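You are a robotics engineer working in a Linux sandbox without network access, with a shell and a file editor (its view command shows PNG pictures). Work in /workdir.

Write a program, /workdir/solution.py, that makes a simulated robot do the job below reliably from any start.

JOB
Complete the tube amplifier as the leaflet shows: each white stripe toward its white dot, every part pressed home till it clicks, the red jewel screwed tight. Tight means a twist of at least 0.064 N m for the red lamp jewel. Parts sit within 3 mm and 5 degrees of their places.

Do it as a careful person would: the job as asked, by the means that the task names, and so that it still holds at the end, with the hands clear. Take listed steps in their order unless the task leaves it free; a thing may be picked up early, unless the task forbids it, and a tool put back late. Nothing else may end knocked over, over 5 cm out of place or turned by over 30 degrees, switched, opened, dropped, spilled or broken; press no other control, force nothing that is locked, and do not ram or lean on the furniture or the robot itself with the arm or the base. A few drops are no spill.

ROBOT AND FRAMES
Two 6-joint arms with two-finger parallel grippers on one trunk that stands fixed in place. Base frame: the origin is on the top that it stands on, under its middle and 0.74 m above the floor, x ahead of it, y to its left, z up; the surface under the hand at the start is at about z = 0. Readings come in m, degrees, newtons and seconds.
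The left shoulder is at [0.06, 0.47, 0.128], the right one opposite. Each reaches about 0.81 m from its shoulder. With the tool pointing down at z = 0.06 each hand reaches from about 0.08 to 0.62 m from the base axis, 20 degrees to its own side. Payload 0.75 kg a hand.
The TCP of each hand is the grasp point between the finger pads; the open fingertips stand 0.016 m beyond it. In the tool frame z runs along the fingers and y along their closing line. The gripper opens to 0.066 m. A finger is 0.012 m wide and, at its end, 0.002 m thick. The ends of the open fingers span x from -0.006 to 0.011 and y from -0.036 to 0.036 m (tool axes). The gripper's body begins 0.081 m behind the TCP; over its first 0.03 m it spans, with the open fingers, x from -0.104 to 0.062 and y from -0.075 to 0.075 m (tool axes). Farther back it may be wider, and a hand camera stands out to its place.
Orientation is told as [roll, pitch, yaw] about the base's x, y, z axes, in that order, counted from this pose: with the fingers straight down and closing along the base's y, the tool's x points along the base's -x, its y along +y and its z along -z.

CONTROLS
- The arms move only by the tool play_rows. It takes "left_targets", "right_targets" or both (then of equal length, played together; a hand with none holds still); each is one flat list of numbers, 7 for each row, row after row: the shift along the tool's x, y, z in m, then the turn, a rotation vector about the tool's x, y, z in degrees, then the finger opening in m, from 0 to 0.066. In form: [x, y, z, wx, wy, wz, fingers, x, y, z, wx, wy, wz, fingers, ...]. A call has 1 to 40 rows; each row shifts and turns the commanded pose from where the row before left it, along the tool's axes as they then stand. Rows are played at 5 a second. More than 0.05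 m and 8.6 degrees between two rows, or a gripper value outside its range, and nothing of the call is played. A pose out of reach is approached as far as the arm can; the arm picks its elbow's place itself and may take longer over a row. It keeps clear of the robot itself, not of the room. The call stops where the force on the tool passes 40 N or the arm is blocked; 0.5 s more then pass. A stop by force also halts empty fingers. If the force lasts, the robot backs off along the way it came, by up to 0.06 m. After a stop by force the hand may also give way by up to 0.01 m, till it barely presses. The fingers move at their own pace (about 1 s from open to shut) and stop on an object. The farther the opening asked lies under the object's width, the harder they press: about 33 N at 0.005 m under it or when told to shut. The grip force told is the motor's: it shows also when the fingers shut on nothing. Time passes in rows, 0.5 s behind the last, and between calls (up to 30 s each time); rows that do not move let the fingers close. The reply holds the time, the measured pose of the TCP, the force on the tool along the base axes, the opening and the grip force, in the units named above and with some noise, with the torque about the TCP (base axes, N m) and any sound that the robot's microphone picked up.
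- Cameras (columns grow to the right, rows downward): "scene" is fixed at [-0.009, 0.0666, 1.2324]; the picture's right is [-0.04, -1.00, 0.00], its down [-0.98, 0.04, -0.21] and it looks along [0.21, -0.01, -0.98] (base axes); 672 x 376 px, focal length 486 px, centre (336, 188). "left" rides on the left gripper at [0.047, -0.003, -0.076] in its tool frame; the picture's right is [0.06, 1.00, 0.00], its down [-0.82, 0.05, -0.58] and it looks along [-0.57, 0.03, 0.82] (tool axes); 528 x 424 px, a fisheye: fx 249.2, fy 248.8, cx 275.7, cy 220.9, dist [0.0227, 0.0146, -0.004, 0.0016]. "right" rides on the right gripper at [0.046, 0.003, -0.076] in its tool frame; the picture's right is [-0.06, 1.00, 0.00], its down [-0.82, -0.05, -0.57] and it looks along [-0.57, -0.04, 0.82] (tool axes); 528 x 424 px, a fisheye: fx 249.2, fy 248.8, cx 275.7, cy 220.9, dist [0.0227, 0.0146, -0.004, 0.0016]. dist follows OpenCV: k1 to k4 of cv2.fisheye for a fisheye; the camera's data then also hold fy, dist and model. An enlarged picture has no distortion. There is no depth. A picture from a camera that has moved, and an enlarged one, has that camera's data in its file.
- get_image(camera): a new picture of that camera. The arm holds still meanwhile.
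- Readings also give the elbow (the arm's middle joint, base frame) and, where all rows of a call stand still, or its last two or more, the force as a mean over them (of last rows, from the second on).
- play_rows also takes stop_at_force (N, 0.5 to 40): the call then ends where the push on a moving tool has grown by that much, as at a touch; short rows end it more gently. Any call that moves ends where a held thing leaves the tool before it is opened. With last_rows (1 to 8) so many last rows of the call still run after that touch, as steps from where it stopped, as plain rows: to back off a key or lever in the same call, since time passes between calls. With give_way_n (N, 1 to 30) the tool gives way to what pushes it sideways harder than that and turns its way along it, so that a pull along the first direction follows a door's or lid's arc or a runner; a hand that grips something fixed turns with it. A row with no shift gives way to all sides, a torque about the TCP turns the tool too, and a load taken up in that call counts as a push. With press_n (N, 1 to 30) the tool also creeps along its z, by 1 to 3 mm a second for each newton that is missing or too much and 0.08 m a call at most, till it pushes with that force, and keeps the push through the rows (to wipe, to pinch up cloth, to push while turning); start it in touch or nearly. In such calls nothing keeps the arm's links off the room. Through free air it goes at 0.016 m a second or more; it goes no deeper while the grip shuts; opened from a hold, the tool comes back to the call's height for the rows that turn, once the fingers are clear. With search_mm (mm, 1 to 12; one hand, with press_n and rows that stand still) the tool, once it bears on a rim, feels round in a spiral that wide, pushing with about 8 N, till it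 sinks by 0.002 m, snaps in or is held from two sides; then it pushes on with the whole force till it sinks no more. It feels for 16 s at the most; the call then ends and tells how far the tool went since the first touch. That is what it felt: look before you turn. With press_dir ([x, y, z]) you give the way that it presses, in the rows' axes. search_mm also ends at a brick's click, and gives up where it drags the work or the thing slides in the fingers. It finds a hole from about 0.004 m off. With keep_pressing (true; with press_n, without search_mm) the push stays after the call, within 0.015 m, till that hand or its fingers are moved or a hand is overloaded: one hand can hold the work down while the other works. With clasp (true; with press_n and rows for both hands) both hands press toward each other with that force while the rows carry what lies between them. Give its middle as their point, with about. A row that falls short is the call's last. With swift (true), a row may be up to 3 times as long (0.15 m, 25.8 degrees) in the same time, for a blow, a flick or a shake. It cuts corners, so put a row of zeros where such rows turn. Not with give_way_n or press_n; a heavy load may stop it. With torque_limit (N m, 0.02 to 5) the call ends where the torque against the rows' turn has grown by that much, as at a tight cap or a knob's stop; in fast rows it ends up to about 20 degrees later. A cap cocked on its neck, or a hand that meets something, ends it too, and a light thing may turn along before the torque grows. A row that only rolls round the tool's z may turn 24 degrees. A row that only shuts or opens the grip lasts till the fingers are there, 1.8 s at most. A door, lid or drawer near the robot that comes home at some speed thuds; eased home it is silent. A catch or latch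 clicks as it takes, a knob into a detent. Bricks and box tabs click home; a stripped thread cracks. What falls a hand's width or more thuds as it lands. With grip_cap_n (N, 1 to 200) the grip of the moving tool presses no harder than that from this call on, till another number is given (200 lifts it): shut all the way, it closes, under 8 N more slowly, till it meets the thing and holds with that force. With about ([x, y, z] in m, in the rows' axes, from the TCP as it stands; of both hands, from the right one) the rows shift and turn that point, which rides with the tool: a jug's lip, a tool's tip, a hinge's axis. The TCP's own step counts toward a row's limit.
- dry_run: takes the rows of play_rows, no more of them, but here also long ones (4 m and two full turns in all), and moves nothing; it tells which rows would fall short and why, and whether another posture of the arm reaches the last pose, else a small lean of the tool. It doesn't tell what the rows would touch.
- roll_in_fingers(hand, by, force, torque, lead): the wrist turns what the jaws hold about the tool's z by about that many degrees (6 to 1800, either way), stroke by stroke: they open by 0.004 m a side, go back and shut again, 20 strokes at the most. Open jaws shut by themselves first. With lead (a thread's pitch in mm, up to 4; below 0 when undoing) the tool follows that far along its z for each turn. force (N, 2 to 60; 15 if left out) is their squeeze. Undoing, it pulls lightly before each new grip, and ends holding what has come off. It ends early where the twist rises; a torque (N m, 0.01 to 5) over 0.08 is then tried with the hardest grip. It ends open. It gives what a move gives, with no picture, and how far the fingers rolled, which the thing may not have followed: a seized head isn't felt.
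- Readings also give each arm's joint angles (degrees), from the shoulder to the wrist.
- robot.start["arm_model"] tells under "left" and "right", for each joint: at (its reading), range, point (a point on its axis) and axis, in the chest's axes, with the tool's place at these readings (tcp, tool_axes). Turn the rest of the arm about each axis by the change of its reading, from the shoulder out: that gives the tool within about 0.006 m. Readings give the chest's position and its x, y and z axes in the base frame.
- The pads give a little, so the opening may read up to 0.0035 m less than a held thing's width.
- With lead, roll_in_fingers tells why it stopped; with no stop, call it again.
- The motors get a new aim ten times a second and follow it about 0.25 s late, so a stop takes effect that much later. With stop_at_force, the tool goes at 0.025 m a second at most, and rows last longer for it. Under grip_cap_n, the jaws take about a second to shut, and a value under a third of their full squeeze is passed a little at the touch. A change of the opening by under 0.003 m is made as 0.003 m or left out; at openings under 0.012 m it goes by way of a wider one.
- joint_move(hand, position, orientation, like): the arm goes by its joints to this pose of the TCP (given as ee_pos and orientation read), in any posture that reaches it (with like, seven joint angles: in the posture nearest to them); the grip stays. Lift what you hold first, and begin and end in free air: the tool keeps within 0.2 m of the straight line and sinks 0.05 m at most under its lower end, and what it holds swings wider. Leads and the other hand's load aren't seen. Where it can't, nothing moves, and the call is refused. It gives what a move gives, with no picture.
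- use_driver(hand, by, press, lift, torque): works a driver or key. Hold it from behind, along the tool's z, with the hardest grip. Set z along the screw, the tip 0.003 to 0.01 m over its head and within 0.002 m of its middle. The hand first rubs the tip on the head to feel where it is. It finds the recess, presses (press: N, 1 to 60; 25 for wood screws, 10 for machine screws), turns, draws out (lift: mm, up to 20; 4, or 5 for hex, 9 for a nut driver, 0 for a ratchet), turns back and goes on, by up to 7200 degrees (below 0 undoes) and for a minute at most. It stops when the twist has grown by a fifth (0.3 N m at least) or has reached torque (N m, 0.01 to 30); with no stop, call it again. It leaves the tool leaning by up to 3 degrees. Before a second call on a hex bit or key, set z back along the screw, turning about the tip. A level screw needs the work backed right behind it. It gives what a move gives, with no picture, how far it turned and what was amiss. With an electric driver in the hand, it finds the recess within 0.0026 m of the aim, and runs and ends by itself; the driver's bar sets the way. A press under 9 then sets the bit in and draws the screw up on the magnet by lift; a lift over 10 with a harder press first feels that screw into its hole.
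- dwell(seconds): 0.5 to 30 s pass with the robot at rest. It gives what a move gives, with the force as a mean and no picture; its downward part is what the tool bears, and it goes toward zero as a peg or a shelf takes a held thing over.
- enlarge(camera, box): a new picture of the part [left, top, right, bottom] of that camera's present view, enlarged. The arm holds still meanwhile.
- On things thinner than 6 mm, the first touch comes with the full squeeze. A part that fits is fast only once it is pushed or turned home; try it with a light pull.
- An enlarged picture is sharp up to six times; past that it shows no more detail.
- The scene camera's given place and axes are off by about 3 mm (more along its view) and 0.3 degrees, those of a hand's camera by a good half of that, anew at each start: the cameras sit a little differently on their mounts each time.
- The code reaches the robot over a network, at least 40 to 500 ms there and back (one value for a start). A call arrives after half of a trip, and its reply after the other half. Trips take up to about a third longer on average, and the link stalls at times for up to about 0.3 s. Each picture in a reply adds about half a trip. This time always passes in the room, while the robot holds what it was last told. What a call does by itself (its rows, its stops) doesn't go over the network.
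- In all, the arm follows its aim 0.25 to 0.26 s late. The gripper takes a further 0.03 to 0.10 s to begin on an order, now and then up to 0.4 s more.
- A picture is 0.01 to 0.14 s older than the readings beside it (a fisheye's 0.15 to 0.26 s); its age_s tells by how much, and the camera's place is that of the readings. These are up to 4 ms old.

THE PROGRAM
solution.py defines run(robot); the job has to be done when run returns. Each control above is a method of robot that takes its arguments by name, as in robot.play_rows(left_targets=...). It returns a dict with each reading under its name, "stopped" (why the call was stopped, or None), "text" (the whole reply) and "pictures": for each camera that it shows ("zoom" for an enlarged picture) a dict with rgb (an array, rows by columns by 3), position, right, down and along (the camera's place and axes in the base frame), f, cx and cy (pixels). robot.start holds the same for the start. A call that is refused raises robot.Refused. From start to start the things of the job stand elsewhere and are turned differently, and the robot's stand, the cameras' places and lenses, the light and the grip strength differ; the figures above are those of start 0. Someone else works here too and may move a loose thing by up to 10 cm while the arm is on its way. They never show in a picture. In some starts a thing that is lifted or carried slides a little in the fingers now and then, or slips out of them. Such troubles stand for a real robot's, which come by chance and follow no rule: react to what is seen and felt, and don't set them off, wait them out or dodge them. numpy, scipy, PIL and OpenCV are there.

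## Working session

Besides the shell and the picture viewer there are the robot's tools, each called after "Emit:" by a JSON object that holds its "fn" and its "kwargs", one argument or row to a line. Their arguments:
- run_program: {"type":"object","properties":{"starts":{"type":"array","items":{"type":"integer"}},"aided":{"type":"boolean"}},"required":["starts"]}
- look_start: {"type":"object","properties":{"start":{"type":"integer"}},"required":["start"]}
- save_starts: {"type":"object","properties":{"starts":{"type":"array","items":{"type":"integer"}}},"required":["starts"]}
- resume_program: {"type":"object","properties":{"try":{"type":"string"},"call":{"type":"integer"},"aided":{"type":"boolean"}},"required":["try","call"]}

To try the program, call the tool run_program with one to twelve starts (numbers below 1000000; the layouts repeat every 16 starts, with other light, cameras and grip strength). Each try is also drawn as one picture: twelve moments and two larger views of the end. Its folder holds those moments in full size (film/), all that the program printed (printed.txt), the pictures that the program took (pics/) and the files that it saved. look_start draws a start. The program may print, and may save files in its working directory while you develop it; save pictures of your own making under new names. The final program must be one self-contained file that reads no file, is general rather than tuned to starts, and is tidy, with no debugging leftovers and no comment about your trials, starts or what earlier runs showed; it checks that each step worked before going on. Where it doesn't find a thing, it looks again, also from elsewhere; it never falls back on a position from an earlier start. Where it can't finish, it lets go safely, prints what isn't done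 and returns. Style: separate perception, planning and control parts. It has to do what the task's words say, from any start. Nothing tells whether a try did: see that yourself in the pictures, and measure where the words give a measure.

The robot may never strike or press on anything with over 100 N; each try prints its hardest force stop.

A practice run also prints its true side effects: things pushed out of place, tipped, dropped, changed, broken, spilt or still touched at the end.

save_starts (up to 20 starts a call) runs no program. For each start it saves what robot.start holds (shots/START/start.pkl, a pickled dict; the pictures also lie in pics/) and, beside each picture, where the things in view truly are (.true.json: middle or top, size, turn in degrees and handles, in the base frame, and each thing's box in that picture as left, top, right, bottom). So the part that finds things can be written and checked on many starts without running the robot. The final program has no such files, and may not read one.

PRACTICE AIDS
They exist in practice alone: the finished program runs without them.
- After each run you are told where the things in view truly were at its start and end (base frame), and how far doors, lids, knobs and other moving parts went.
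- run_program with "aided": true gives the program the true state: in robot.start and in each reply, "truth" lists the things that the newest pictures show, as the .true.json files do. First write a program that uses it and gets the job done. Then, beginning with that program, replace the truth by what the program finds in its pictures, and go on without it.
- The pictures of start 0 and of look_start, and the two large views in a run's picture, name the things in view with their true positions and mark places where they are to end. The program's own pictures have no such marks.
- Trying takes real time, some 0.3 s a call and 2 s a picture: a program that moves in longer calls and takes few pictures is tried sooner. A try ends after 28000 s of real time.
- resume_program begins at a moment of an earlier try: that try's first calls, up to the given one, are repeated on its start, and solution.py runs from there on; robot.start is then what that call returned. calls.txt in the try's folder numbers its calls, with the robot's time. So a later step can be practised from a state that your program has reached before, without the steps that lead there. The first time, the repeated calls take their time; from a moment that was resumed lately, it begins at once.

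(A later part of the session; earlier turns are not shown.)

```bash
cd /workdir; cat src/s6_plan.py
```

```text
# ======================================================================================
# Planning
# ======================================================================================

TABLE = Solid.box((-0.6, 0.6), (-1.0, 1.0), (-0.2, 0.0))
# Parts may lie anywhere without having been seen, so the hands travel above this slab.
CLUTTER = Solid.box((-0.6, 0.6), (-1.0, 1.0), (-0.2, 0.035))
TRAVEL_GAP, APPROACH, HOVER = 0.02, 0.06, 0.012
JOINT_LEVERS = rad(np.array([0.45, 0.45, 0.35, 0.15, 0.2, 0.08]))
LOOK_TURN = rot_y(rad(10))
REGRASP_COST, TURNS, FROM_ABOVE = 1.5, 36, rad(52)
HANDOVER_ZONE = np.array([[-0.24, -0.16, 0.08], [-0.1, 0.16, 0.2]])


@dataclass
class Scene:
    """What is known to stand where. `letdowns` are sightings of parts that could not be picked up."""
    fixed: list
    obstacles: list = field(default_factory=list)
    loose: list = field(default_factory=list)
    seated: dict = field(default_factory=dict)
    letdowns: list = field(default_factory=list)

    def parts(self):
        return self.loose + list(self.seated.values())

    def on_deck(self):
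        return CHASSIS + [solid for part in self.seated.values() for solid in part.solids()]

    def in_the_way(self, seat):
        """The loose parts that stand in or beside a seat."""
        column = Solid.turned_on_lathe([(0, seat.kind.radius), (0.15, seat.kind.radius)]).moved(seat.pose)
        return [part for part in self.loose if column.distance(part.axis()).min() < part.kind.radius + 0.008]

    def solids(self, without=None, tight=False):
        """The obstacles' bodies err on the large side; `tight` takes that margin off."""
        parts = [part for part in self.parts() if part is not without]
        return (self.fixed + [solid.shrunk(0.009 * tight) for solid in self.obstacles]
                + [solid for part in parts for solid in part.solids()])


@dataclass
class Move:
    """A planned tool pose for an arm, with the fingers' opening on the way there."""
    arm: object
    pose: np.ndarray
    opening: float
    cost: float


def cheapest(costs, surcharge, chunk=60):
    """The index and the total of the lowest cost, where surcharge(indices) is dear to work out."""
    order, best, best_cost = np.argsort(costs), None, np.inf
    order = order[np.isfinite(costs[order])]
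    for first in range(0, len(order), chunk):
        batch = order[first:first + chunk]
        if costs[batch[0]] >= best_cost - 0.1 - 0.01 * first / chunk:
            break
        totals = costs[batch] + surcharge(batch)
        if totals.min() < best_cost:
            best, best_cost = batch[np.argmin(totals)], totals.min()
    return best, best_cost


def crowding(gaps, least, ample):
    """The cost of coming near to things: nothing from an ample gap on, endless under the least."""
    return np.where(gaps < least, np.inf, 3 * np.clip((ample - gaps) / (ample - least), 0, None) ** 2)


def strain(kin, poses):
    """The cost of nearness to the arm's limits, for each row of poses that are gone through."""
    return crowding(kin.room(kin.joints_for(poses)).min(-1), 0.0, 12.0) / 3


def grasps(heights, tilts, depths):
    """Tool poses in a part's frame. The pads meet its axis at a height, a depth beyond the TCP; the
    tool is tilted from the part's top and turned round it. Returns the poses, heights, tilts, depths."""
    height, tilt, depth, turn = grid(heights, tilts, depths, np.arange(TURNS) * 2 * np.pi / TURNS).T
    rotation = rot_z(turn) @ rot_y(tilt) @ TOOL_DOWN
    pads = turned(rotation, PAD + UP * depth[:, None])
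    return frame(rotation, UP * height[:, None] - pads), height, tilt, depth


def grasp_tilt(grip):
    """The angle between the tool and the direction in which the held part goes in."""
    return np.arccos(np.clip(-grip[..., 2, 2], -1, 1))


def open_for(kind, spare=0.014):
    return round(float(kind.width + spare), 3)


def random_turns(rng, count):
    return Rotation.from_quat(rng.normal(size=(count, 4))).as_matrix()


class Planner:
    """Chooses grasps, places and paths. It moves nothing."""

    def __init__(self, scene, arms):
        self.scene, self.arms, self.rng = scene, arms, np.random.default_rng(0)
        self.failed_moves = []

    def other(self, arm):
        return self.arms[1 - self.arms.index(arm)]

    def between_arms(self):
        return np.mean([arm.kin.true_shoulder for arm in self.arms], 0) * Y_AXIS

    def surroundings(self, arm, without=None):
        return self.scene.solids(without) + self.other(arm).solids()

    @staticmethod
    def gaps(arm, poses, balls, solids):
        """For each row of poses: how near the arm comes to the solids."""
        joints = arm.kin.joints_for(poses)
        return arm_gaps(arm.kin, joints.reshape(-1, 6), balls, solids).reshape(joints.shape[:-1]).min(-1)

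    @staticmethod
    def joint_travel(arm, poses):
        return length((arm.kin.joints_for(poses) - arm.joints()) * JOINT_LEVERS)

    def bad_memories(self, arm, poses):
        """The cost of being like a move that has failed."""
        gaps = [pose_gap(poses, move.pose) for move in self.failed_moves if move.arm is arm]
        return sum(3 * np.exp(-(shift / 0.03) ** 2 - (turn / rad(30)) ** 2) for shift, turn in gaps)

    def can_stand(self, arm, pose):
        return (arm.kin.room(arm.kin.joints_for(pose)) > 0
                and self.gaps(arm, pose[None, None], arm.balls(), self.surroundings(arm))[0] > 0.01)

    # ---- paths

    def path(self, arm, goal):
        """Joint angles that lead to the goal with room to spare, or None."""
        start, balls = arm.joints(), arm.balls()
        solids = self.surroundings(arm) + [CLUTTER]
        ends = np.stack([start, goal])
        end_gaps = np.stack([arm_gaps(arm.kin, ends, balls, solids[:-1]), arm_gaps(arm.kin, ends, balls, solids[-1:])])

        def clear(joints):
            from_ends = length((joints[:, None] - ends) * JOINT_LEVERS)
            needed = np.minimum(end_gaps[:, None] - 0.002 + 0.12 * from_ends, TRAVEL_GAP).min(-1)
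            return ((arm_gaps(arm.kin, joints, balls, solids[:-1]) > needed[0])
                    & (arm_gaps(arm.kin, joints, balls, solids[-1:]) > needed[1]))

        def passable(a, b):
            return clear(np.linspace(a, b, int(length((b - a) * JOINT_LEVERS) / 0.015) + 3)[1:-1]).all()

        if passable(start, goal):
            return [goal]
        for spread in (12, 30, 6, 50, 20):
            nodes = self.stepping_stones(arm.kin, start, goal, spread)
            route = shortest_route(np.r_[ends, nodes[clear(nodes)][:70]], passable)
            if route:
                return route
        return None

    def stepping_stones(self, kin, start, goal, spread):
        """Joint angles that a path might pass: lifted or drawn back from the ends, and scattered."""
        poses = kin.true_pose(np.linspace(start, goal, 5))
        lifted = [shifted(poses, UP * rise) for rise in (0.03, 0.07, 0.12, 0.18)]
        lifted += [backed_off(poses[::4], distance) for distance in (0.04, 0.1)]
        scattered = start + (goal - start) * self.rng.uniform(-0.1, 1.1, (150, 1)) + self.rng.normal(0, spread, (150, 6))
        nodes = np.r_[kin.joints_for(np.concatenate(lifted)), [PARKED], scattered]
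        return nodes[kin.room(nodes) > 0]

    # ---- looking

    def watch(self, arm, holder, count=12000):
        """A move from which the arm's camera sees the part in the holder's hand from the white dots' side."""
        part = holder.carried()
        points = transform(part.pose, np.linspace(0, part.kind.height, 5)[:, None] * UP)
        low, high = [-rad(85), rad(5), 0.17, -np.pi], [rad(85), rad(55), 0.36, np.pi]
        azimuth, rise, distance, roll = self.rng.uniform(low, high, (count, 4)).T
        directions = np.cos(rise)[:, None] * level_directions(np.pi + azimuth) + np.sin(rise)[:, None] * UP
        eyes = part.middle + directions * distance[:, None]
        rotation = axes_from(-directions, UP) @ rot_z(roll) @ LOOK_TURN
        poses = frame(rotation, eyes - rotation @ place(arm.kin.mount))
        costs = ((azimuth / rad(45)) ** 2 + ((rise - rad(22)) / rad(22)) ** 2 + 10 * (distance - 0.17)
                 + 3 * (angle_between(directions, holder.eye() - part.middle) < rad(35))
                 + 0.6 * self.joint_travel(arm, poses) + strain(arm.kin, poses[:, None]) / 2)
        sweep = Solid.turned_on_lathe([(-0.24, 0.13), (-0.07, 0.13)]).moved(holder.pose())
        solids, balls = self.surroundings(arm) + [sweep, CLUTTER], hand_balls(WIDE_OPEN)
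        blinds = [solid for solid in self.scene.solids() if solid.distance(points).min() > 0] + holder.solids(False)[2:]

        def surcharge(batch):
            extra = crowding(self.gaps(arm, poses[batch, None], balls, solids), 0.012, 0.025)
            for k in np.flatnonzero(np.isfinite(extra)):
                extra[k] += 5 * np.mean(hidden(solids_between(blinds, points, eyes[batch[k]]), points, eyes[batch[k]]))
            return extra

        best, cost = cheapest(costs, surcharge, chunk=30)
        return None if best is None else Move(arm, poses[best], WIDE_OPEN, cost)

    # ---- seating

    def seating_costs(self, arm, seat, poses):
        """The cost of seating a part for each of the tool's poses with the part at home."""
        stages = np.stack([poses, shifted(poses, UP * (seat.entry + HOVER)), backed_off(poses, 0.045)], 1)
        tilt = np.arccos(np.clip(-pointing(poses)[:, 2], -1, 1))
        costs = strain(arm.kin, stages) + (tilt / rad(6 if seat.kind is JEWEL else 16)) ** 2
        usable = np.isfinite(costs) & (tilt < rad(48))
        costs[~usable] = np.inf
        if usable.any():
            gaps = self.gaps(arm, stages[usable], hand_balls(open_for(seat.kind, 0.01)), self.scene.solids())
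            costs[usable] += crowding(gaps, 0.0005, 0.008) / (3 if seat.kind.short else 1)
        return costs

    def seating(self, arm, seat):
        """The move that takes the held part home, or None if this grasp will not do. While the stripe
        has not been found, the side that was seen least is turned to the other hand's camera."""
        part = arm.held
        rolls = ROLLS[:1] if part.roll_known else ROLLS[::5]
        poses = seat.pose @ inverse(arm.grip @ frame(rot_z(rolls)))
        costs = self.seating_costs(arm, seat, poses)
        travel = self.joint_travel(arm, poses) + 0.3 * pose_gap(poses, arm.pose())[1]
        if part.kind.stripe is not None and not part.roll_known:
            x, y, _ = transform(inverse(seat.pose), self.other(arm).eye())
            aside = round(np.arctan2(y, x) / ROLLS[1]) if np.hypot(x, y) < 0.37 else 0
            unseen = np.roll(ndimage.uniform_filter1d(part.unseen, len(ROLLS) // 6, mode="wrap"), -aside)[::5]
            travel += 6 * (1 - unseen / unseen.max())
        best = np.argmin(costs + travel)
        return Move(arm, poses[best], arm.opening, costs[best]) if np.isfinite(costs[best]) else None

    @lru_cache(4)
    def grasp_options(self, seat, roll_known):
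        """For each arm: grasps of the part and what it costs to get it home from each."""
        kind = seat.kind
        (low, high), depths = kind.holds, np.array([9.5] if kind.short else [3, 7, 10, 12.5]) * MM
        final, _, final_tilt, _ = grasps([high], rad(np.arange(-40, 41, 8)), depths[:1])
        final_costs = {}
        for arm in self.arms:
            costs = self.seating_costs(arm, seat, seat.pose @ final).reshape(-1, TURNS)
            costs = np.minimum(ndimage.maximum_filter1d(costs, 3, mode="wrap"), costs + 1.5)
            if kind.stripe is None:
                costs[:] = costs.min(1, keepdims=True)
            elif not roll_known:
                costs[:] = np.minimum(costs, costs.min(1, keepdims=True) + 3 * REGRASP_COST).mean(1, keepdims=True)
            final_costs[arm] = costs.ravel()
        options = {}
        for arm in self.arms:
            own, others = final_costs[arm].min(), final_costs[self.other(arm)].min()
            if kind.short:
                tilts = rad(np.r_[45, 50, 75:181:15])
                poses, _, tilt, _ = grasps([high], np.r_[tilts, -tilts], depths)
                set_down = min(own, others) + REGRASP_COST + (tilt / rad(30)) ** 2
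                handed_on = min(others, own + REGRASP_COST) + REGRASP_COST + 1 + ((np.abs(tilt) - rad(140)) / rad(70)) ** 2
                least = rad(130 if kind is JEWEL else 70)
                costs = np.where(np.abs(tilt) < FROM_ABOVE, set_down, np.where(np.abs(tilt) > least, handed_on, np.inf))
            else:
                tilts = rad(np.arange(45, 136, 15))
                poses, height, tilt, depth = grasps(np.linspace(low, high, 5), np.r_[tilts, -tilts], depths)
                share = (height - low) / (high - low)
                from_low = (others + REGRASP_COST + 3 * np.abs(share - 0.25) + 0.4 * (tilt < 0)
                            + ((np.abs(tilt) - rad(100)) / rad(50)) ** 2)
                from_high = own + 2 * REGRASP_COST + 2 * (1 - share) + ((np.abs(tilt) - rad(80)) / rad(60)) ** 2
                costs = np.minimum(np.where(share < 0.6, from_low, np.inf), np.where(share > 0.6, from_high, np.inf))
                costs += ((depth - depths[0]) / 0.008) ** 2
            stood_up = min(own, others) + REGRASP_COST + (final_tilt / rad(30)) ** 2 if kind.stands else np.inf
            options[arm] = np.r_[final, poses], np.r_[np.minimum(final_costs[arm], stood_up), costs]
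        return options

    def top_press(self, seat):
        """The move that sets a hand's fingertips on the top of a part in its seat, or None."""
        poses = seat.pose @ grasps([seat.kind.height], rad([-16, -8, 0, 8, 16]), [FINGER_TIP])[0]
        moves = []
        for arm in self.arms:
            costs = self.seating_costs(arm, seat, poses) + self.joint_travel(arm, poses)
            moves.append(Move(arm, poses[np.argmin(costs)], round(0.6 * seat.kind.width, 3), costs.min()))
        return min((move for move in moves if np.isfinite(move.cost)), key=lambda move: move.cost, default=None)

    def stroke(self, seat):
        """An arm and the tool poses with which it turns a seated part clockwise, as far as there is room."""
        tilts = rad(np.arange(-24, 25, 4))
        poses = seat.pose @ grasps(seat.kind.holds[:1] + 2.5 * MM, tilts, [10 * MM])[0]
        solids, balls = self.scene.solids(self.scene.seated[seat]), hand_balls(open_for(seat.kind, 0.01))
        options = []
        for arm in self.arms:
            costs = strain(arm.kin, poses[:, None]) + crowding(self.gaps(arm, poses[:, None], balls, solids), 0.001, 0.008)
            costs = costs.reshape(-1, TURNS) + (tilts[:, None] / rad(20)) ** 2 + 3 * pose_gap(arm.pose(), seat.pose)[0]
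            for count in (9, 7, 5):
                worst = ndimage.maximum_filter1d(costs, count, mode="wrap") + 9 / count
                row, middle = np.unravel_index(np.argmin(worst), worst.shape)
                turns = (middle + count // 2 - np.arange(count)) % TURNS
                options.append((worst[row, middle], arm, poses[row * TURNS + turns]))
        cost, arm, poses = min(options, key=lambda option: option[0])
        return (arm, poses) if np.isfinite(cost) else None

    # ---- picking up and putting down

    def pick(self, arm, part, seat, tight=False):
        """The best move to take a loose part for a seat, or None. In a tight place the fingers may
        brush things, and any grasp will do, as the part can be set down elsewhere."""
        poses, costs = self.grasp_options(seat, part.roll_known)[arm]
        poses, costs = part.pose @ poses, np.minimum(costs, 5 * REGRASP_COST) if tight else costs
        steep = (pointing(poses)[:, 2] < -0.45) & np.isfinite(costs)
        poses, costs = poses[steep], costs[steep]
        stages = np.stack([poses, shifted(poses, 0.02 * UP), backed_off(poses, APPROACH / 2), backed_off(poses, APPROACH)], 1)
        costs = costs + strain(arm.kin, stages) + (np.arccos(-pointing(poses)[:, 2].clip(-1, 1)) / rad(45)) ** 2
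        shift, turn = pose_gap(stages[:, 3], arm.pose())
        costs += 0.5 * np.minimum(turn / rad(20) + shift / 0.03, 1) + self.bad_memories(arm, poses)
        solids, best_move = self.scene.solids(part, tight), None
        for spare, penalty in ((0.016, 0.0), (0.007, 0.7)):
            opening = open_for(part.kind, spare)
            best, cost = cheapest(costs + penalty, lambda batch: crowding(
                self.gaps(arm, stages[batch][:, [0, 2, 3]], hand_balls(opening), solids), -0.002 if tight else 0.0005, 0.005) / 2)
            if best is not None and (best_move is None or cost < best_move.cost):
                best_move = Move(arm, poses[best], opening, cost)
        return best_move

    def put_down(self, arm, count=6000):
        """A move that sets the held part on a free spot between the arms, or None. It is stood up if it
        can stand, and else laid down. Where the grasp does not allow that, it is let go at a slant."""
        kind, rng = arm.held.kind, self.rng
        spots = rng.uniform([-0.27, -0.42, 0], [0.08, 0.42, 0], (count, 3))
        spots[:, 2] = ground_height(spots)
        rim = spots[:, None] + circle((0, 0, 0), kind.height / 2 + 0.025, 8)[0]
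        flat = np.all(ground_height(rim) == spots[:, 2:], 1) & (spots[:, 2] < DECK)
        upright = kind.stands & (rng.random(count) < 0.8)
        slant = np.where(upright, kind.short * rng.uniform(0, rad(16), count), rad(50) * rng.uniform(-1, 1, count) ** 3)
        toward_tool = np.arctan2(-arm.grip[2, 1], -arm.grip[2, 0])
        rolls = -toward_tool + rng.normal(0, 0.25 / max(np.sin(grasp_tilt(arm.grip)), 0.1), count)
        turns = rot_y(-slant - ~upright * np.pi / 2) @ rot_z(rolls)
        lowest = (turns[:, 2] @ np.concatenate([solid.corners for solid in kind.solids]).T).min(1)
        rests = frame(turns, -turned(turns, kind.middle) * [1, 1, 0] - np.outer(lowest, UP))
        poses = frame(rot_z(rng.uniform(0, 2 * np.pi, count)), spots) @ rests @ inverse(arm.grip)
        stages = np.stack([poses, shifted(poses, 0.03 * UP), backed_off(poses, APPROACH)], 1)
        solids, opening = self.scene.solids(), open_for(kind)
        room = gap_to_solids(spots[:, None] + 0.01 * UP, kind.height / 2,
                             [solid for solid in solids if solid.high[2] > BOARD_TOP], enough=0.07)
        costs = (np.where(flat, 5 * ~upright + (slant / rad(12)) ** 2, np.inf) + strain(arm.kin, stages)
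                 + np.arccos(-pointing(poses)[:, 2].clip(-1, 1)) ** 2 + crowding(room, 0.015, 0.07)
                 + 8 * length(spots - self.between_arms() - [-0.2, 0, 0]))
        best, cost = cheapest(costs, lambda batch: crowding(
            self.gaps(arm, stages[batch], hand_balls(opening), solids), -0.001, 0.004) / 3)
        return None if best is None else Move(arm, poses[best], opening, cost)

    # ---- handing over

    def handover(self, giver, seat):
        """Moves for the giver and the taker that bring both hands to the held part, or None."""
        taker, kind = self.other(giver), giver.held.kind
        options = self.grasp_options(seat, giver.held.roll_known)[taker]
        opening, closed = open_for(kind), open_for(kind, 0)
        if kind.stands and grasp_tilt(giver.grip) < (FROM_ABOVE + rad(8) if kind.short else rad(30)):
            return None
        finite = np.flatnonzero(np.isfinite(options[1]) & (grasp_tilt(options[0]) < (FROM_ABOVE if kind.short else 4)))
        if not len(finite):
            return None
        finite = finite[np.argsort(options[1][finite] + self.rng.uniform(0, 0.2, len(finite)))][:900]
        meetings, balls = giver.grip @ options[0][finite], hand_balls(opening)
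        gaps = [gap_to_solids(transform(backed_off(relative, back), balls[:, :3]), balls[:, 3], hand_solids(closed))
                for relative in (meetings, inverse(meetings)) for back in (0, 0.025, 0.05)]
        costs = options[1][finite] + crowding(np.min(gaps, 0), 0.002, 0.012)
        chosen = np.argsort(costs)[:60:3]
        meetings, costs = meetings[chosen], costs[chosen]

        middle = self.between_arms()
        gives = frame(random_turns(self.rng, 3000), middle + self.rng.uniform(*HANDOVER_ZONE, (3000, 3)))
        gives = np.r_[gives, [giver.pose()]]
        give_stages = np.stack([gives, backed_off(gives, 0.05)], 1)
        travel = self.joint_travel(giver, gives)
        give_costs = (strain(giver.kin, give_stages) + 6 * place(gives)[:, 2] + 0.4 * travel + 0.3 * (travel > 0.01)
                      + 2 * length((place(gives) - middle - HANDOVER_ZONE.mean(0))[:, :2])
                      + crowding(-pointing(gives)[:, 2], -0.4, 0.5) / 2)
        usable = np.argsort(give_costs)[:500]
        give_stages, give_costs = give_stages[usable], give_costs[usable]
        takes = (give_stages[:, None, 0] @ meetings).reshape(-1, 4, 4)
        take_stages = np.stack([takes, backed_off(takes, APPROACH)], 1)
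        costs = ((give_costs[:, None] + costs).ravel() + strain(taker.kin, take_stages)
                 + crowding(-pointing(takes)[:, 2], -0.4, 0.5) / 2)
        solids = self.scene.solids() + [CLUTTER]

        def surcharge(batch):
            mine = give_stages[batch // len(meetings)]
            gaps = np.minimum(self.gaps(giver, mine, np.r_[balls, giver.cargo()], solids),
                              self.gaps(taker, take_stages[batch], balls, solids))
            return crowding(np.minimum(gaps, links_gap(giver.kin, mine[:, 0], taker.kin, takes[batch])), 0.012, 0.025)

        best, cost = cheapest(costs, surcharge)
        if best is None:
            return None
        return (Move(giver, give_stages[best // len(meetings), 0], giver.opening, cost),
                Move(taker, takes[best], opening, cost))


def links_gap(kin, poses, other_kin, other_poses):
    """How near each arm's forearm comes to the other arm's forearm and hand."""
    chains = [k.true_chain(k.joints_for(p)) for k, p in ((kin, poses), (other_kin, other_poses))]
    gaps = []
    for (elbow, wrist, _), (far_elbow, far_wrist, far_tool) in (chains, chains[::-1]):
        along = np.stack([*np.linspace(far_elbow, far_wrist, 6), *np.linspace(far_wrist, place(far_tool), 5)], 1)
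        gaps.append(gap_to_link(along, np.r_[[FOREARM_RADIUS] * 7, 0.06, 0.09, 0.06, 0.03], elbow, wrist, FOREARM_RADIUS))
    return np.minimum(*gaps)


def solids_between(solids, points, eye):
    """Those of the solids that may stand between the eye and the points."""
    low, high = np.minimum(points.min(0), eye) - 0.005, np.maximum(points.max(0), eye) + 0.005
    return [solid for solid in solids if np.all(solid.low < high) and np.all(solid.high > low)]


def shortest_route(nodes, passable):
    """The shortest way from the first node to the second; its legs are tested only when needed."""
    distances = length((nodes[:, None] - nodes) * JOINT_LEVERS) + 0.05
    tested = set()
    for _ in range(150):
        before = dijkstra(distances, indices=0, return_predecessors=True)[1]
        if before[1] < 0:
            break
        route = [1]
        while route[0]:
            route.insert(0, before[route[0]])
        for a, b in zip(route, route[1:]):
            if (a, b) not in tested and not passable(nodes[a], nodes[b]):
                distances[a, b] = distances[b, a] = np.inf
                break
            tested.add((a, b))
        else:
            return list(nodes[route[1:]])
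    return None
```

```bash
cd /workdir; cat src/s7_arm.py; cat dev/t31.py; cat dev/h5.py
```

```text
# ======================================================================================
# Control: one arm
# ======================================================================================

COMPLIANCE = np.array([0.105, 0.105, 0.1, 0.7, 0.5, 0.7])  # degrees for each N m
FRICTION_LAG = np.array([0.27, 0.65, 0.45, 0.25, 0.3, 0.35])
NEAR_ENOUGH = np.array([0.025, 0.025, 0.03, 0.07, 0.05, 0.15])
LEAN_GAIN, WIND_UP, TOUCH = 2.3, 0.005, 4.0
CHASSIS_GUESS = (0.35, 0.03)


class Lost(Failed):
    """A part is not where it was taken to be; `place` is where it was last."""

    def __init__(self, message, last_place):
        super().__init__(message)
        self.place = last_place


def sounds_in(reply):
    lines = [line for line in reply["text"].splitlines() if line.startswith("heard")]
    return re.findall(r"snap|pop|crack", " ".join(lines))


class Arm:
    """Moves one arm to true poses in spite of its sag, friction and joint errors."""

    def __init__(self, robot, name, readings, heard):
        self.robot, self.name, self.readings, self.heard = robot, name, readings, heard
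        shoulder = np.add(readings["arm_model"][name]["point"][1], readings["chest position"])
        mount = inverse(self.read_pose()) @ picture_pose(readings["pictures"][name])
        self.kin = Kinematics(name, shoulder, mount, CHASSIS_GUESS)
        self.lens = View(readings["pictures"][name], np.eye(4))
        self.trim, self.opening, self.held, self.grip = np.zeros(6), WIDE_OPEN, None, None
        self.command, self.adrift, self.at_rest = self.resting_command(), True, False

    # ---- state

    def value(self, key):
        return self.readings[f"{self.name}_{key}"]

    def read_pose(self):
        turn = Rotation.from_euler("xyz", self.value("orientation"), degrees=True).as_matrix()
        return frame(turn @ TOOL_DOWN, self.value("ee_pos"))

    def joints(self):
        coarse, fine = np.delete(self.value("joint angles"), 2), self.kin.backward(self.read_pose())
        return fine if np.abs(fine - coarse).max() < 0.5 else coarse

    def pose(self):
        return self.kin.correction(self.joints()) @ self.read_pose()

    def gap(self):
        return round(float(self.value("finger_gap")), 3)

    def grips(self, kind):
        return -4.5 * MM < self.gap() - kind.width < 3.5 * MM

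    def hold(self, part):
        """Note that the part, at its present pose, rides with the tool."""
        self.held, self.grip = part, inverse(self.pose()) @ part.pose

    def carried(self):
        self.held.pose = self.pose() @ self.grip
        return self.held

    def cargo(self):
        return part_balls(self.held.kind, self.grip) if self.held else np.zeros((0, 4))

    def balls(self):
        return np.r_[hand_balls(self.gap()), self.cargo()]

    def solids(self, loaded=True):
        return arm_solids(self.kin, self.joints(), self.gap()) + (self.carried().solids() if loaded and self.held else [])

    # ---- talking to the robot

    def call(self, control, **arguments):
        reply = getattr(self.robot, control)(**arguments)
        self.readings.update(reply)
        self.heard.update(sounds_in(reply))
        self.at_rest = False
        if reply["stopped"]:
            self.command, self.adrift = self.resting_command(), True
        if self.held and self.opening == 0 and self.gap() < 0.6 * self.held.kind.width:
            part, self.held = self.carried(), None
            raise Lost(f"the {part.kind.name} slipped out of the fingers", part.middle)
        return reply

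    def play(self, commands, **options):
        """Play commanded poses as rows."""
        for first in range(0, len(commands), 40):
            rows = []
            for command in commands[first:first + 40]:
                step = inverse(self.command) @ command
                rows += [*place(step), *np.degrees(rot_vector(axes(step))), self.opening]
                self.command = command
            reply = self.call("play_rows", **{self.name + "_targets": [float(v) for v in rows]}, **options)
            if reply["stopped"]:
                break
        return reply

    def anchor(self):
        """Make the commanded pose known exactly again."""
        command = self.resting_command()
        angles = Rotation.from_matrix(axes(command) @ TOOL_DOWN).as_euler("xyz", degrees=True)
        reply = self.call("joint_move", hand=self.name, position=place(command).tolist(),
                          orientation=angles.tolist(), like=np.insert(self.joints(), 2, 0).tolist())
        if not reply["stopped"]:
            self.command, self.adrift = command, False

    def set_fingers(self, opening):
        self.opening = opening
        for _ in range(3):
            if self.value("finger_force") > 5 if opening == 0 else abs(self.gap() - opening) < 0.0035:
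                return
            self.play([self.command])

    def limit_grip(self, force):
        self.play([self.command], grip_cap_n=force)

    # ---- moving

    def aim(self, joints):
        """The commanded joint angles at which the arm hangs at these readings."""
        return joints - COMPLIANCE * self.kin.gravity_torques(joints) + self.trim

    def resting_command(self):
        return self.kin.forward(self.aim(self.joints()))

    def commands_through(self, aims):
        """Commanded poses that lead through commanded joint angles, linear in the joints."""
        here, commands = self.kin.backward(self.command), []
        for goal in aims:
            count = int(np.abs(goal - here).max() / 20) + 1
            while True:
                poses = np.r_[[commands[-1] if commands else self.command],
                              self.kin.forward(np.linspace(here, goal, count + 1)[1:])]
                shifts, turns = pose_gap(poses[:-1], poses[1:])
                excess = max(shifts.max() / 0.045, turns.max() / rad(8.3))
                if excess <= 1:
                    break
                count = max(count + 1, int(count * excess))
            here, commands = goal, commands + list(poses[1:])
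        return commands

    def follow(self, waypoints, free=True, **options):
        """Go through joint readings, leading each joint by its friction. In free air, what is
        left over at the end corrects the next moves."""
        aims, reached = [], self.joints()
        for joints in waypoints:
            way = np.sign(joints - reached) * (np.abs(joints - reached) > NEAR_ENOUGH)
            aims.append(self.aim(joints) + FRICTION_LAG * way)
            reached = np.where(way, joints, reached)
        reply = self.play(self.commands_through(aims), **options)
        if reply["stopped"] and free:
            raise Failed(f"the {self.name} arm was stopped: {reply['stopped']}")
        if free:
            self.trim = np.clip(self.trim + 0.3 * np.abs(way) * (reached - self.joints()), -0.8, 0.8)
        return reply

    def glide(self, pose, step=0.012, free=True):
        """Go to a pose in a straight line."""
        joints = self.kin.joints_for(straight_line(self.pose(), pose, step))
        if self.kin.room(joints).min() < -4 or np.abs(np.diff(np.r_[[self.joints()], joints], axis=0)).max() > 40:
            raise Failed(f"the {self.name} arm cannot go straight on")
        return self.follow(joints, free)

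    def miss(self, pose):
        """How far the fingertips and the ends of the held part are from where this pose puts them."""
        points = np.r_[[[0, 0.015, FINGER_TIP], [0, -0.015, FINGER_TIP]], self.cargo()[:, :3]]
        return length(transform(self.pose(), points) - transform(pose, points)).max()

    def settle(self, pose, tolerance, tries=4):
        """Creep up on a nearby pose; every move ends a little differently."""
        for _ in range(tries):
            if self.miss(pose) > tolerance:
                self.glide(pose)

    def height_over(self, pose):
        return place(self.pose())[2] - place(pose)[2]

    # ---- feeling and pressing

    def foot_error(self, pose):
        """Where the held part's foot, or else the fingertips, are against where this pose puts them."""
        foot = place(self.grip) if self.held else PAD + UP * FINGER_TIP
        return transform(self.pose(), foot) - transform(pose, foot)

    def poise(self, pose, tries):
        """Come down to a pose from just above it, again and again till the foot is right over its place."""
        for attempt in range(tries):
            self.glide(shifted(pose, 0.007 * UP), free=False)
            self.glide(pose, free=False)
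            error = self.foot_error(pose)
            if length(error * [1, 1, 0.15]) < (0.45 + 0.05 * attempt) * MM:
                return
            self.command, self.adrift = shifted(self.command, 0.4 * error), True

    def sink(self, pose):
        """Creep on down toward a pose till the tool touches something. Creeping has none of a move's
        scatter, and it is steered so that the foot stays over its place."""
        while True:
            start = self.pose()
            goal = self.kin.joints_for(shifted(start, -self.foot_error(pose) * [1, 1, 0] - 0.015 * UP))
            aim = self.kin.backward(self.command) + self.aim(goal) - self.aim(self.joints())
            way = unit(place(inverse(self.command) @ self.kin.forward(aim)))
            self.play([self.command] * 5, press_n=TOUCH, press_dir=way.tolist())
            sunk = -self.height_over(start)
            touches = sunk < 0.4 * MM
            self.command, self.adrift = self.command @ frame(position=way * (WIND_UP if touches else sunk)), True
            if touches or self.height_over(pose) < -0.004:
                return

    def lean(self, force, since):
        """Bear down with about this many newtons more, without pushing to the side, and make up for
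        what has given way since the tool had that pose."""
        joints = self.joints()
        given = self.kin.joints_for(shifted(self.pose(), self.height_over(since) * UP)) - joints
        levers = (place(self.kin.true_pose(joints + 0.01 * np.eye(6))) - place(self.kin.true_pose(joints))) / rad(0.01)
        aim = self.kin.backward(self.command) + 0.8 * given - LEAN_GAIN * COMPLIANCE * force * levers[:, 2]
        return self.play(self.commands_through([aim]))

    def push(self):
        return self.value("force")[2]

    def relax(self, opening):
        """Stop bearing on anything. The fingers go to the opening meanwhile, lest they pry what they hold."""
        self.opening = opening
        self.play(self.commands_through([self.aim(self.joints())]))

    # ---- pictures

    def picture(self, box=None):
        if not self.at_rest:
            self.call("dwell", seconds=0.5)
            self.at_rest = True
        if box is None:
            picture = self.robot.get_image(camera=self.name)["pictures"][self.name]
        else:
            picture = self.robot.enlarge(camera=self.name, box=[int(v) for v in box])["pictures"]["zoom"]
        return View(picture, self.kin.camera_pose(self.joints(), picture_pose(picture)))

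    def eye(self):
        return place(self.pose() @ self.kin.camera_in_tool())

    def close_up(self, points, margin=12):
        """An enlarged picture that takes in the given points."""
        pixels = self.lens.project(points, self.pose() @ self.kin.camera_in_tool())
        half = np.clip(np.ptp(pixels, axis=0).max() / 2 + margin, 44, 150)
        middle = np.clip((pixels.min(0) + pixels.max(0)) / 2, half, self.lens.size - half)
        return self.picture([*(middle - half), *(middle + half)])


# ======================================================================================
# Control: both arms in the scene
# ======================================================================================

class Cell:
    """Takes the arms from place to place without touching anything."""

    def __init__(self, robot):
        readings, self.heard = dict(robot.start), Counter()
        self.robot, self.arms = robot, [Arm(robot, name, readings, self.heard) for name in SIDES]
        self.scene = Scene([TABLE] + CHASSIS + FITTINGS + BOARD)
        self.planner = Planner(self.scene, self.arms)
        self.other = self.planner.other

    def travel_to_joints(self, arm, goal):
        """Go to joint angles, with the other arm making way if need be."""
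        for _ in range(3):
            if arm.adrift:
                with suppress(self.robot.Refused):
                    arm.anchor()
            route = self.planner.path(arm, goal)
            if route is None and not self.parked(self.other(arm)) and goal is not PARKED:
                self.park(self.other(arm))
                route = self.planner.path(arm, goal)
            if route is None:
                raise Failed(f"there is no free way for the {arm.name} arm")
            arm.follow(np.repeat(route, 2, 0)[:-1])
            if np.abs(arm.joints() - goal).max() < 2.5:
                return
            arm.adrift = True
        raise Failed(f"the {arm.name} arm does not get to its place")

    def travel(self, arm, pose):
        self.travel_to_joints(arm, arm.kin.joints_for(pose))

    @staticmethod
    def parked(arm):
        return np.abs(arm.joints() - PARKED).max() < 3

    def park(self, arm):
        if not self.parked(arm):
            self.travel_to_joints(arm, PARKED)

    def make_way(self, arm, *poses):
        """Park the other arm if it stands near where this one is to go."""
        other = self.other(arm)
        if self.planner.gaps(arm, np.stack(poses)[None], arm.balls(), other.solids())[0] < 0.025:
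            self.park(other)


from data import *
from PIL import Image
runs=sys.argv[1:]; ims=[]
for r in runs:
    f=sorted(glob.glob(f'/workdir/runs/{r}/st/*.pkl'),key=lambda f:int(f.split('/')[-1][:-4]))[0]
    D=pickle.load(open(f,'rb')); res=0.0022
    im=np.full((int(.8/res),int(1.4/res),3),60,np.uint8)
    px=lambda p:np.stack([(0.7-p[...,1])/res,(0.42-p[...,0])/res],-1).astype(np.int32)
    def draw(c,col): cv2.polylines(im,[cv2.convexHull(px(c))],True,col,1)
    for s in CHASSIS+BOARD: draw(s.corners,(150,150,150))
    for c,p in D['obstacles']:
        draw(c,(255,80,80)); 
        print(r,'obst',c.min(0).round(3),c.max(0).round(3),len(c))
    for d in D['loose']:
        for s in mkpart(d).solids(): draw(s.corners,(0,255,0))
    for n,c,*_ in truth(int(r.split('start')[1]))[0]: cv2.circle(im,tuple(px(c).tolist()),3,(255,255,0),-1)
    cv2.putText(im,r,(5,15),0,.5,(255,255,255)); ims.append(im)
if len(ims)%2: ims.append(ims[0]*0)
Image.fromarray(np.vstack([np.hstack(ims[i:i+2]) for i in range(0,len(ims),2)])).save('/workdir/pics/a.png')
_run=run
CFG=eval(open('/workdir/dev/cfg.txt').read())
class Enough(BaseException): pass
def run(robot):
    robot=instrument(robot); c=CFG.get(start_no(),{})
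    pr=Assembler.prepare; fails=[0]
    def prepare(self,seat,attempt):
        fails[0]+=attempt>1
        if fails[0]>c.get('fails',CFG.get('fails',8)) or attempt>c.get('att',CFG.get('att',5)): log('ENOUGH'); raise Enough()
        return pr(self,seat,attempt)
    Assembler.prepare=prepare
    try:
        if 'state' in c or 'seats' in c:
            cell=load_state(robot,'/workdir/runs/'+c['state']) if 'state' in c else cached_cell(robot)
            A=Assembler(cell,Observer(cell)); A.done={SEATS[i] for i in DONE}
            if 'seats' in c: A.done|={s for i,s in enumerate(SEATS) if i not in c['seats']}
            try: A.assemble()
            except Failed as e: print(e)
            A.clear_hands()
        else: _run(robot)
    except Enough: pass
    log('END t',now(),'calls',NCALL[0],'cpu',time.process_time(),'rss',__import__('resource').getrusage(0).ru_maxrss//1024)
```

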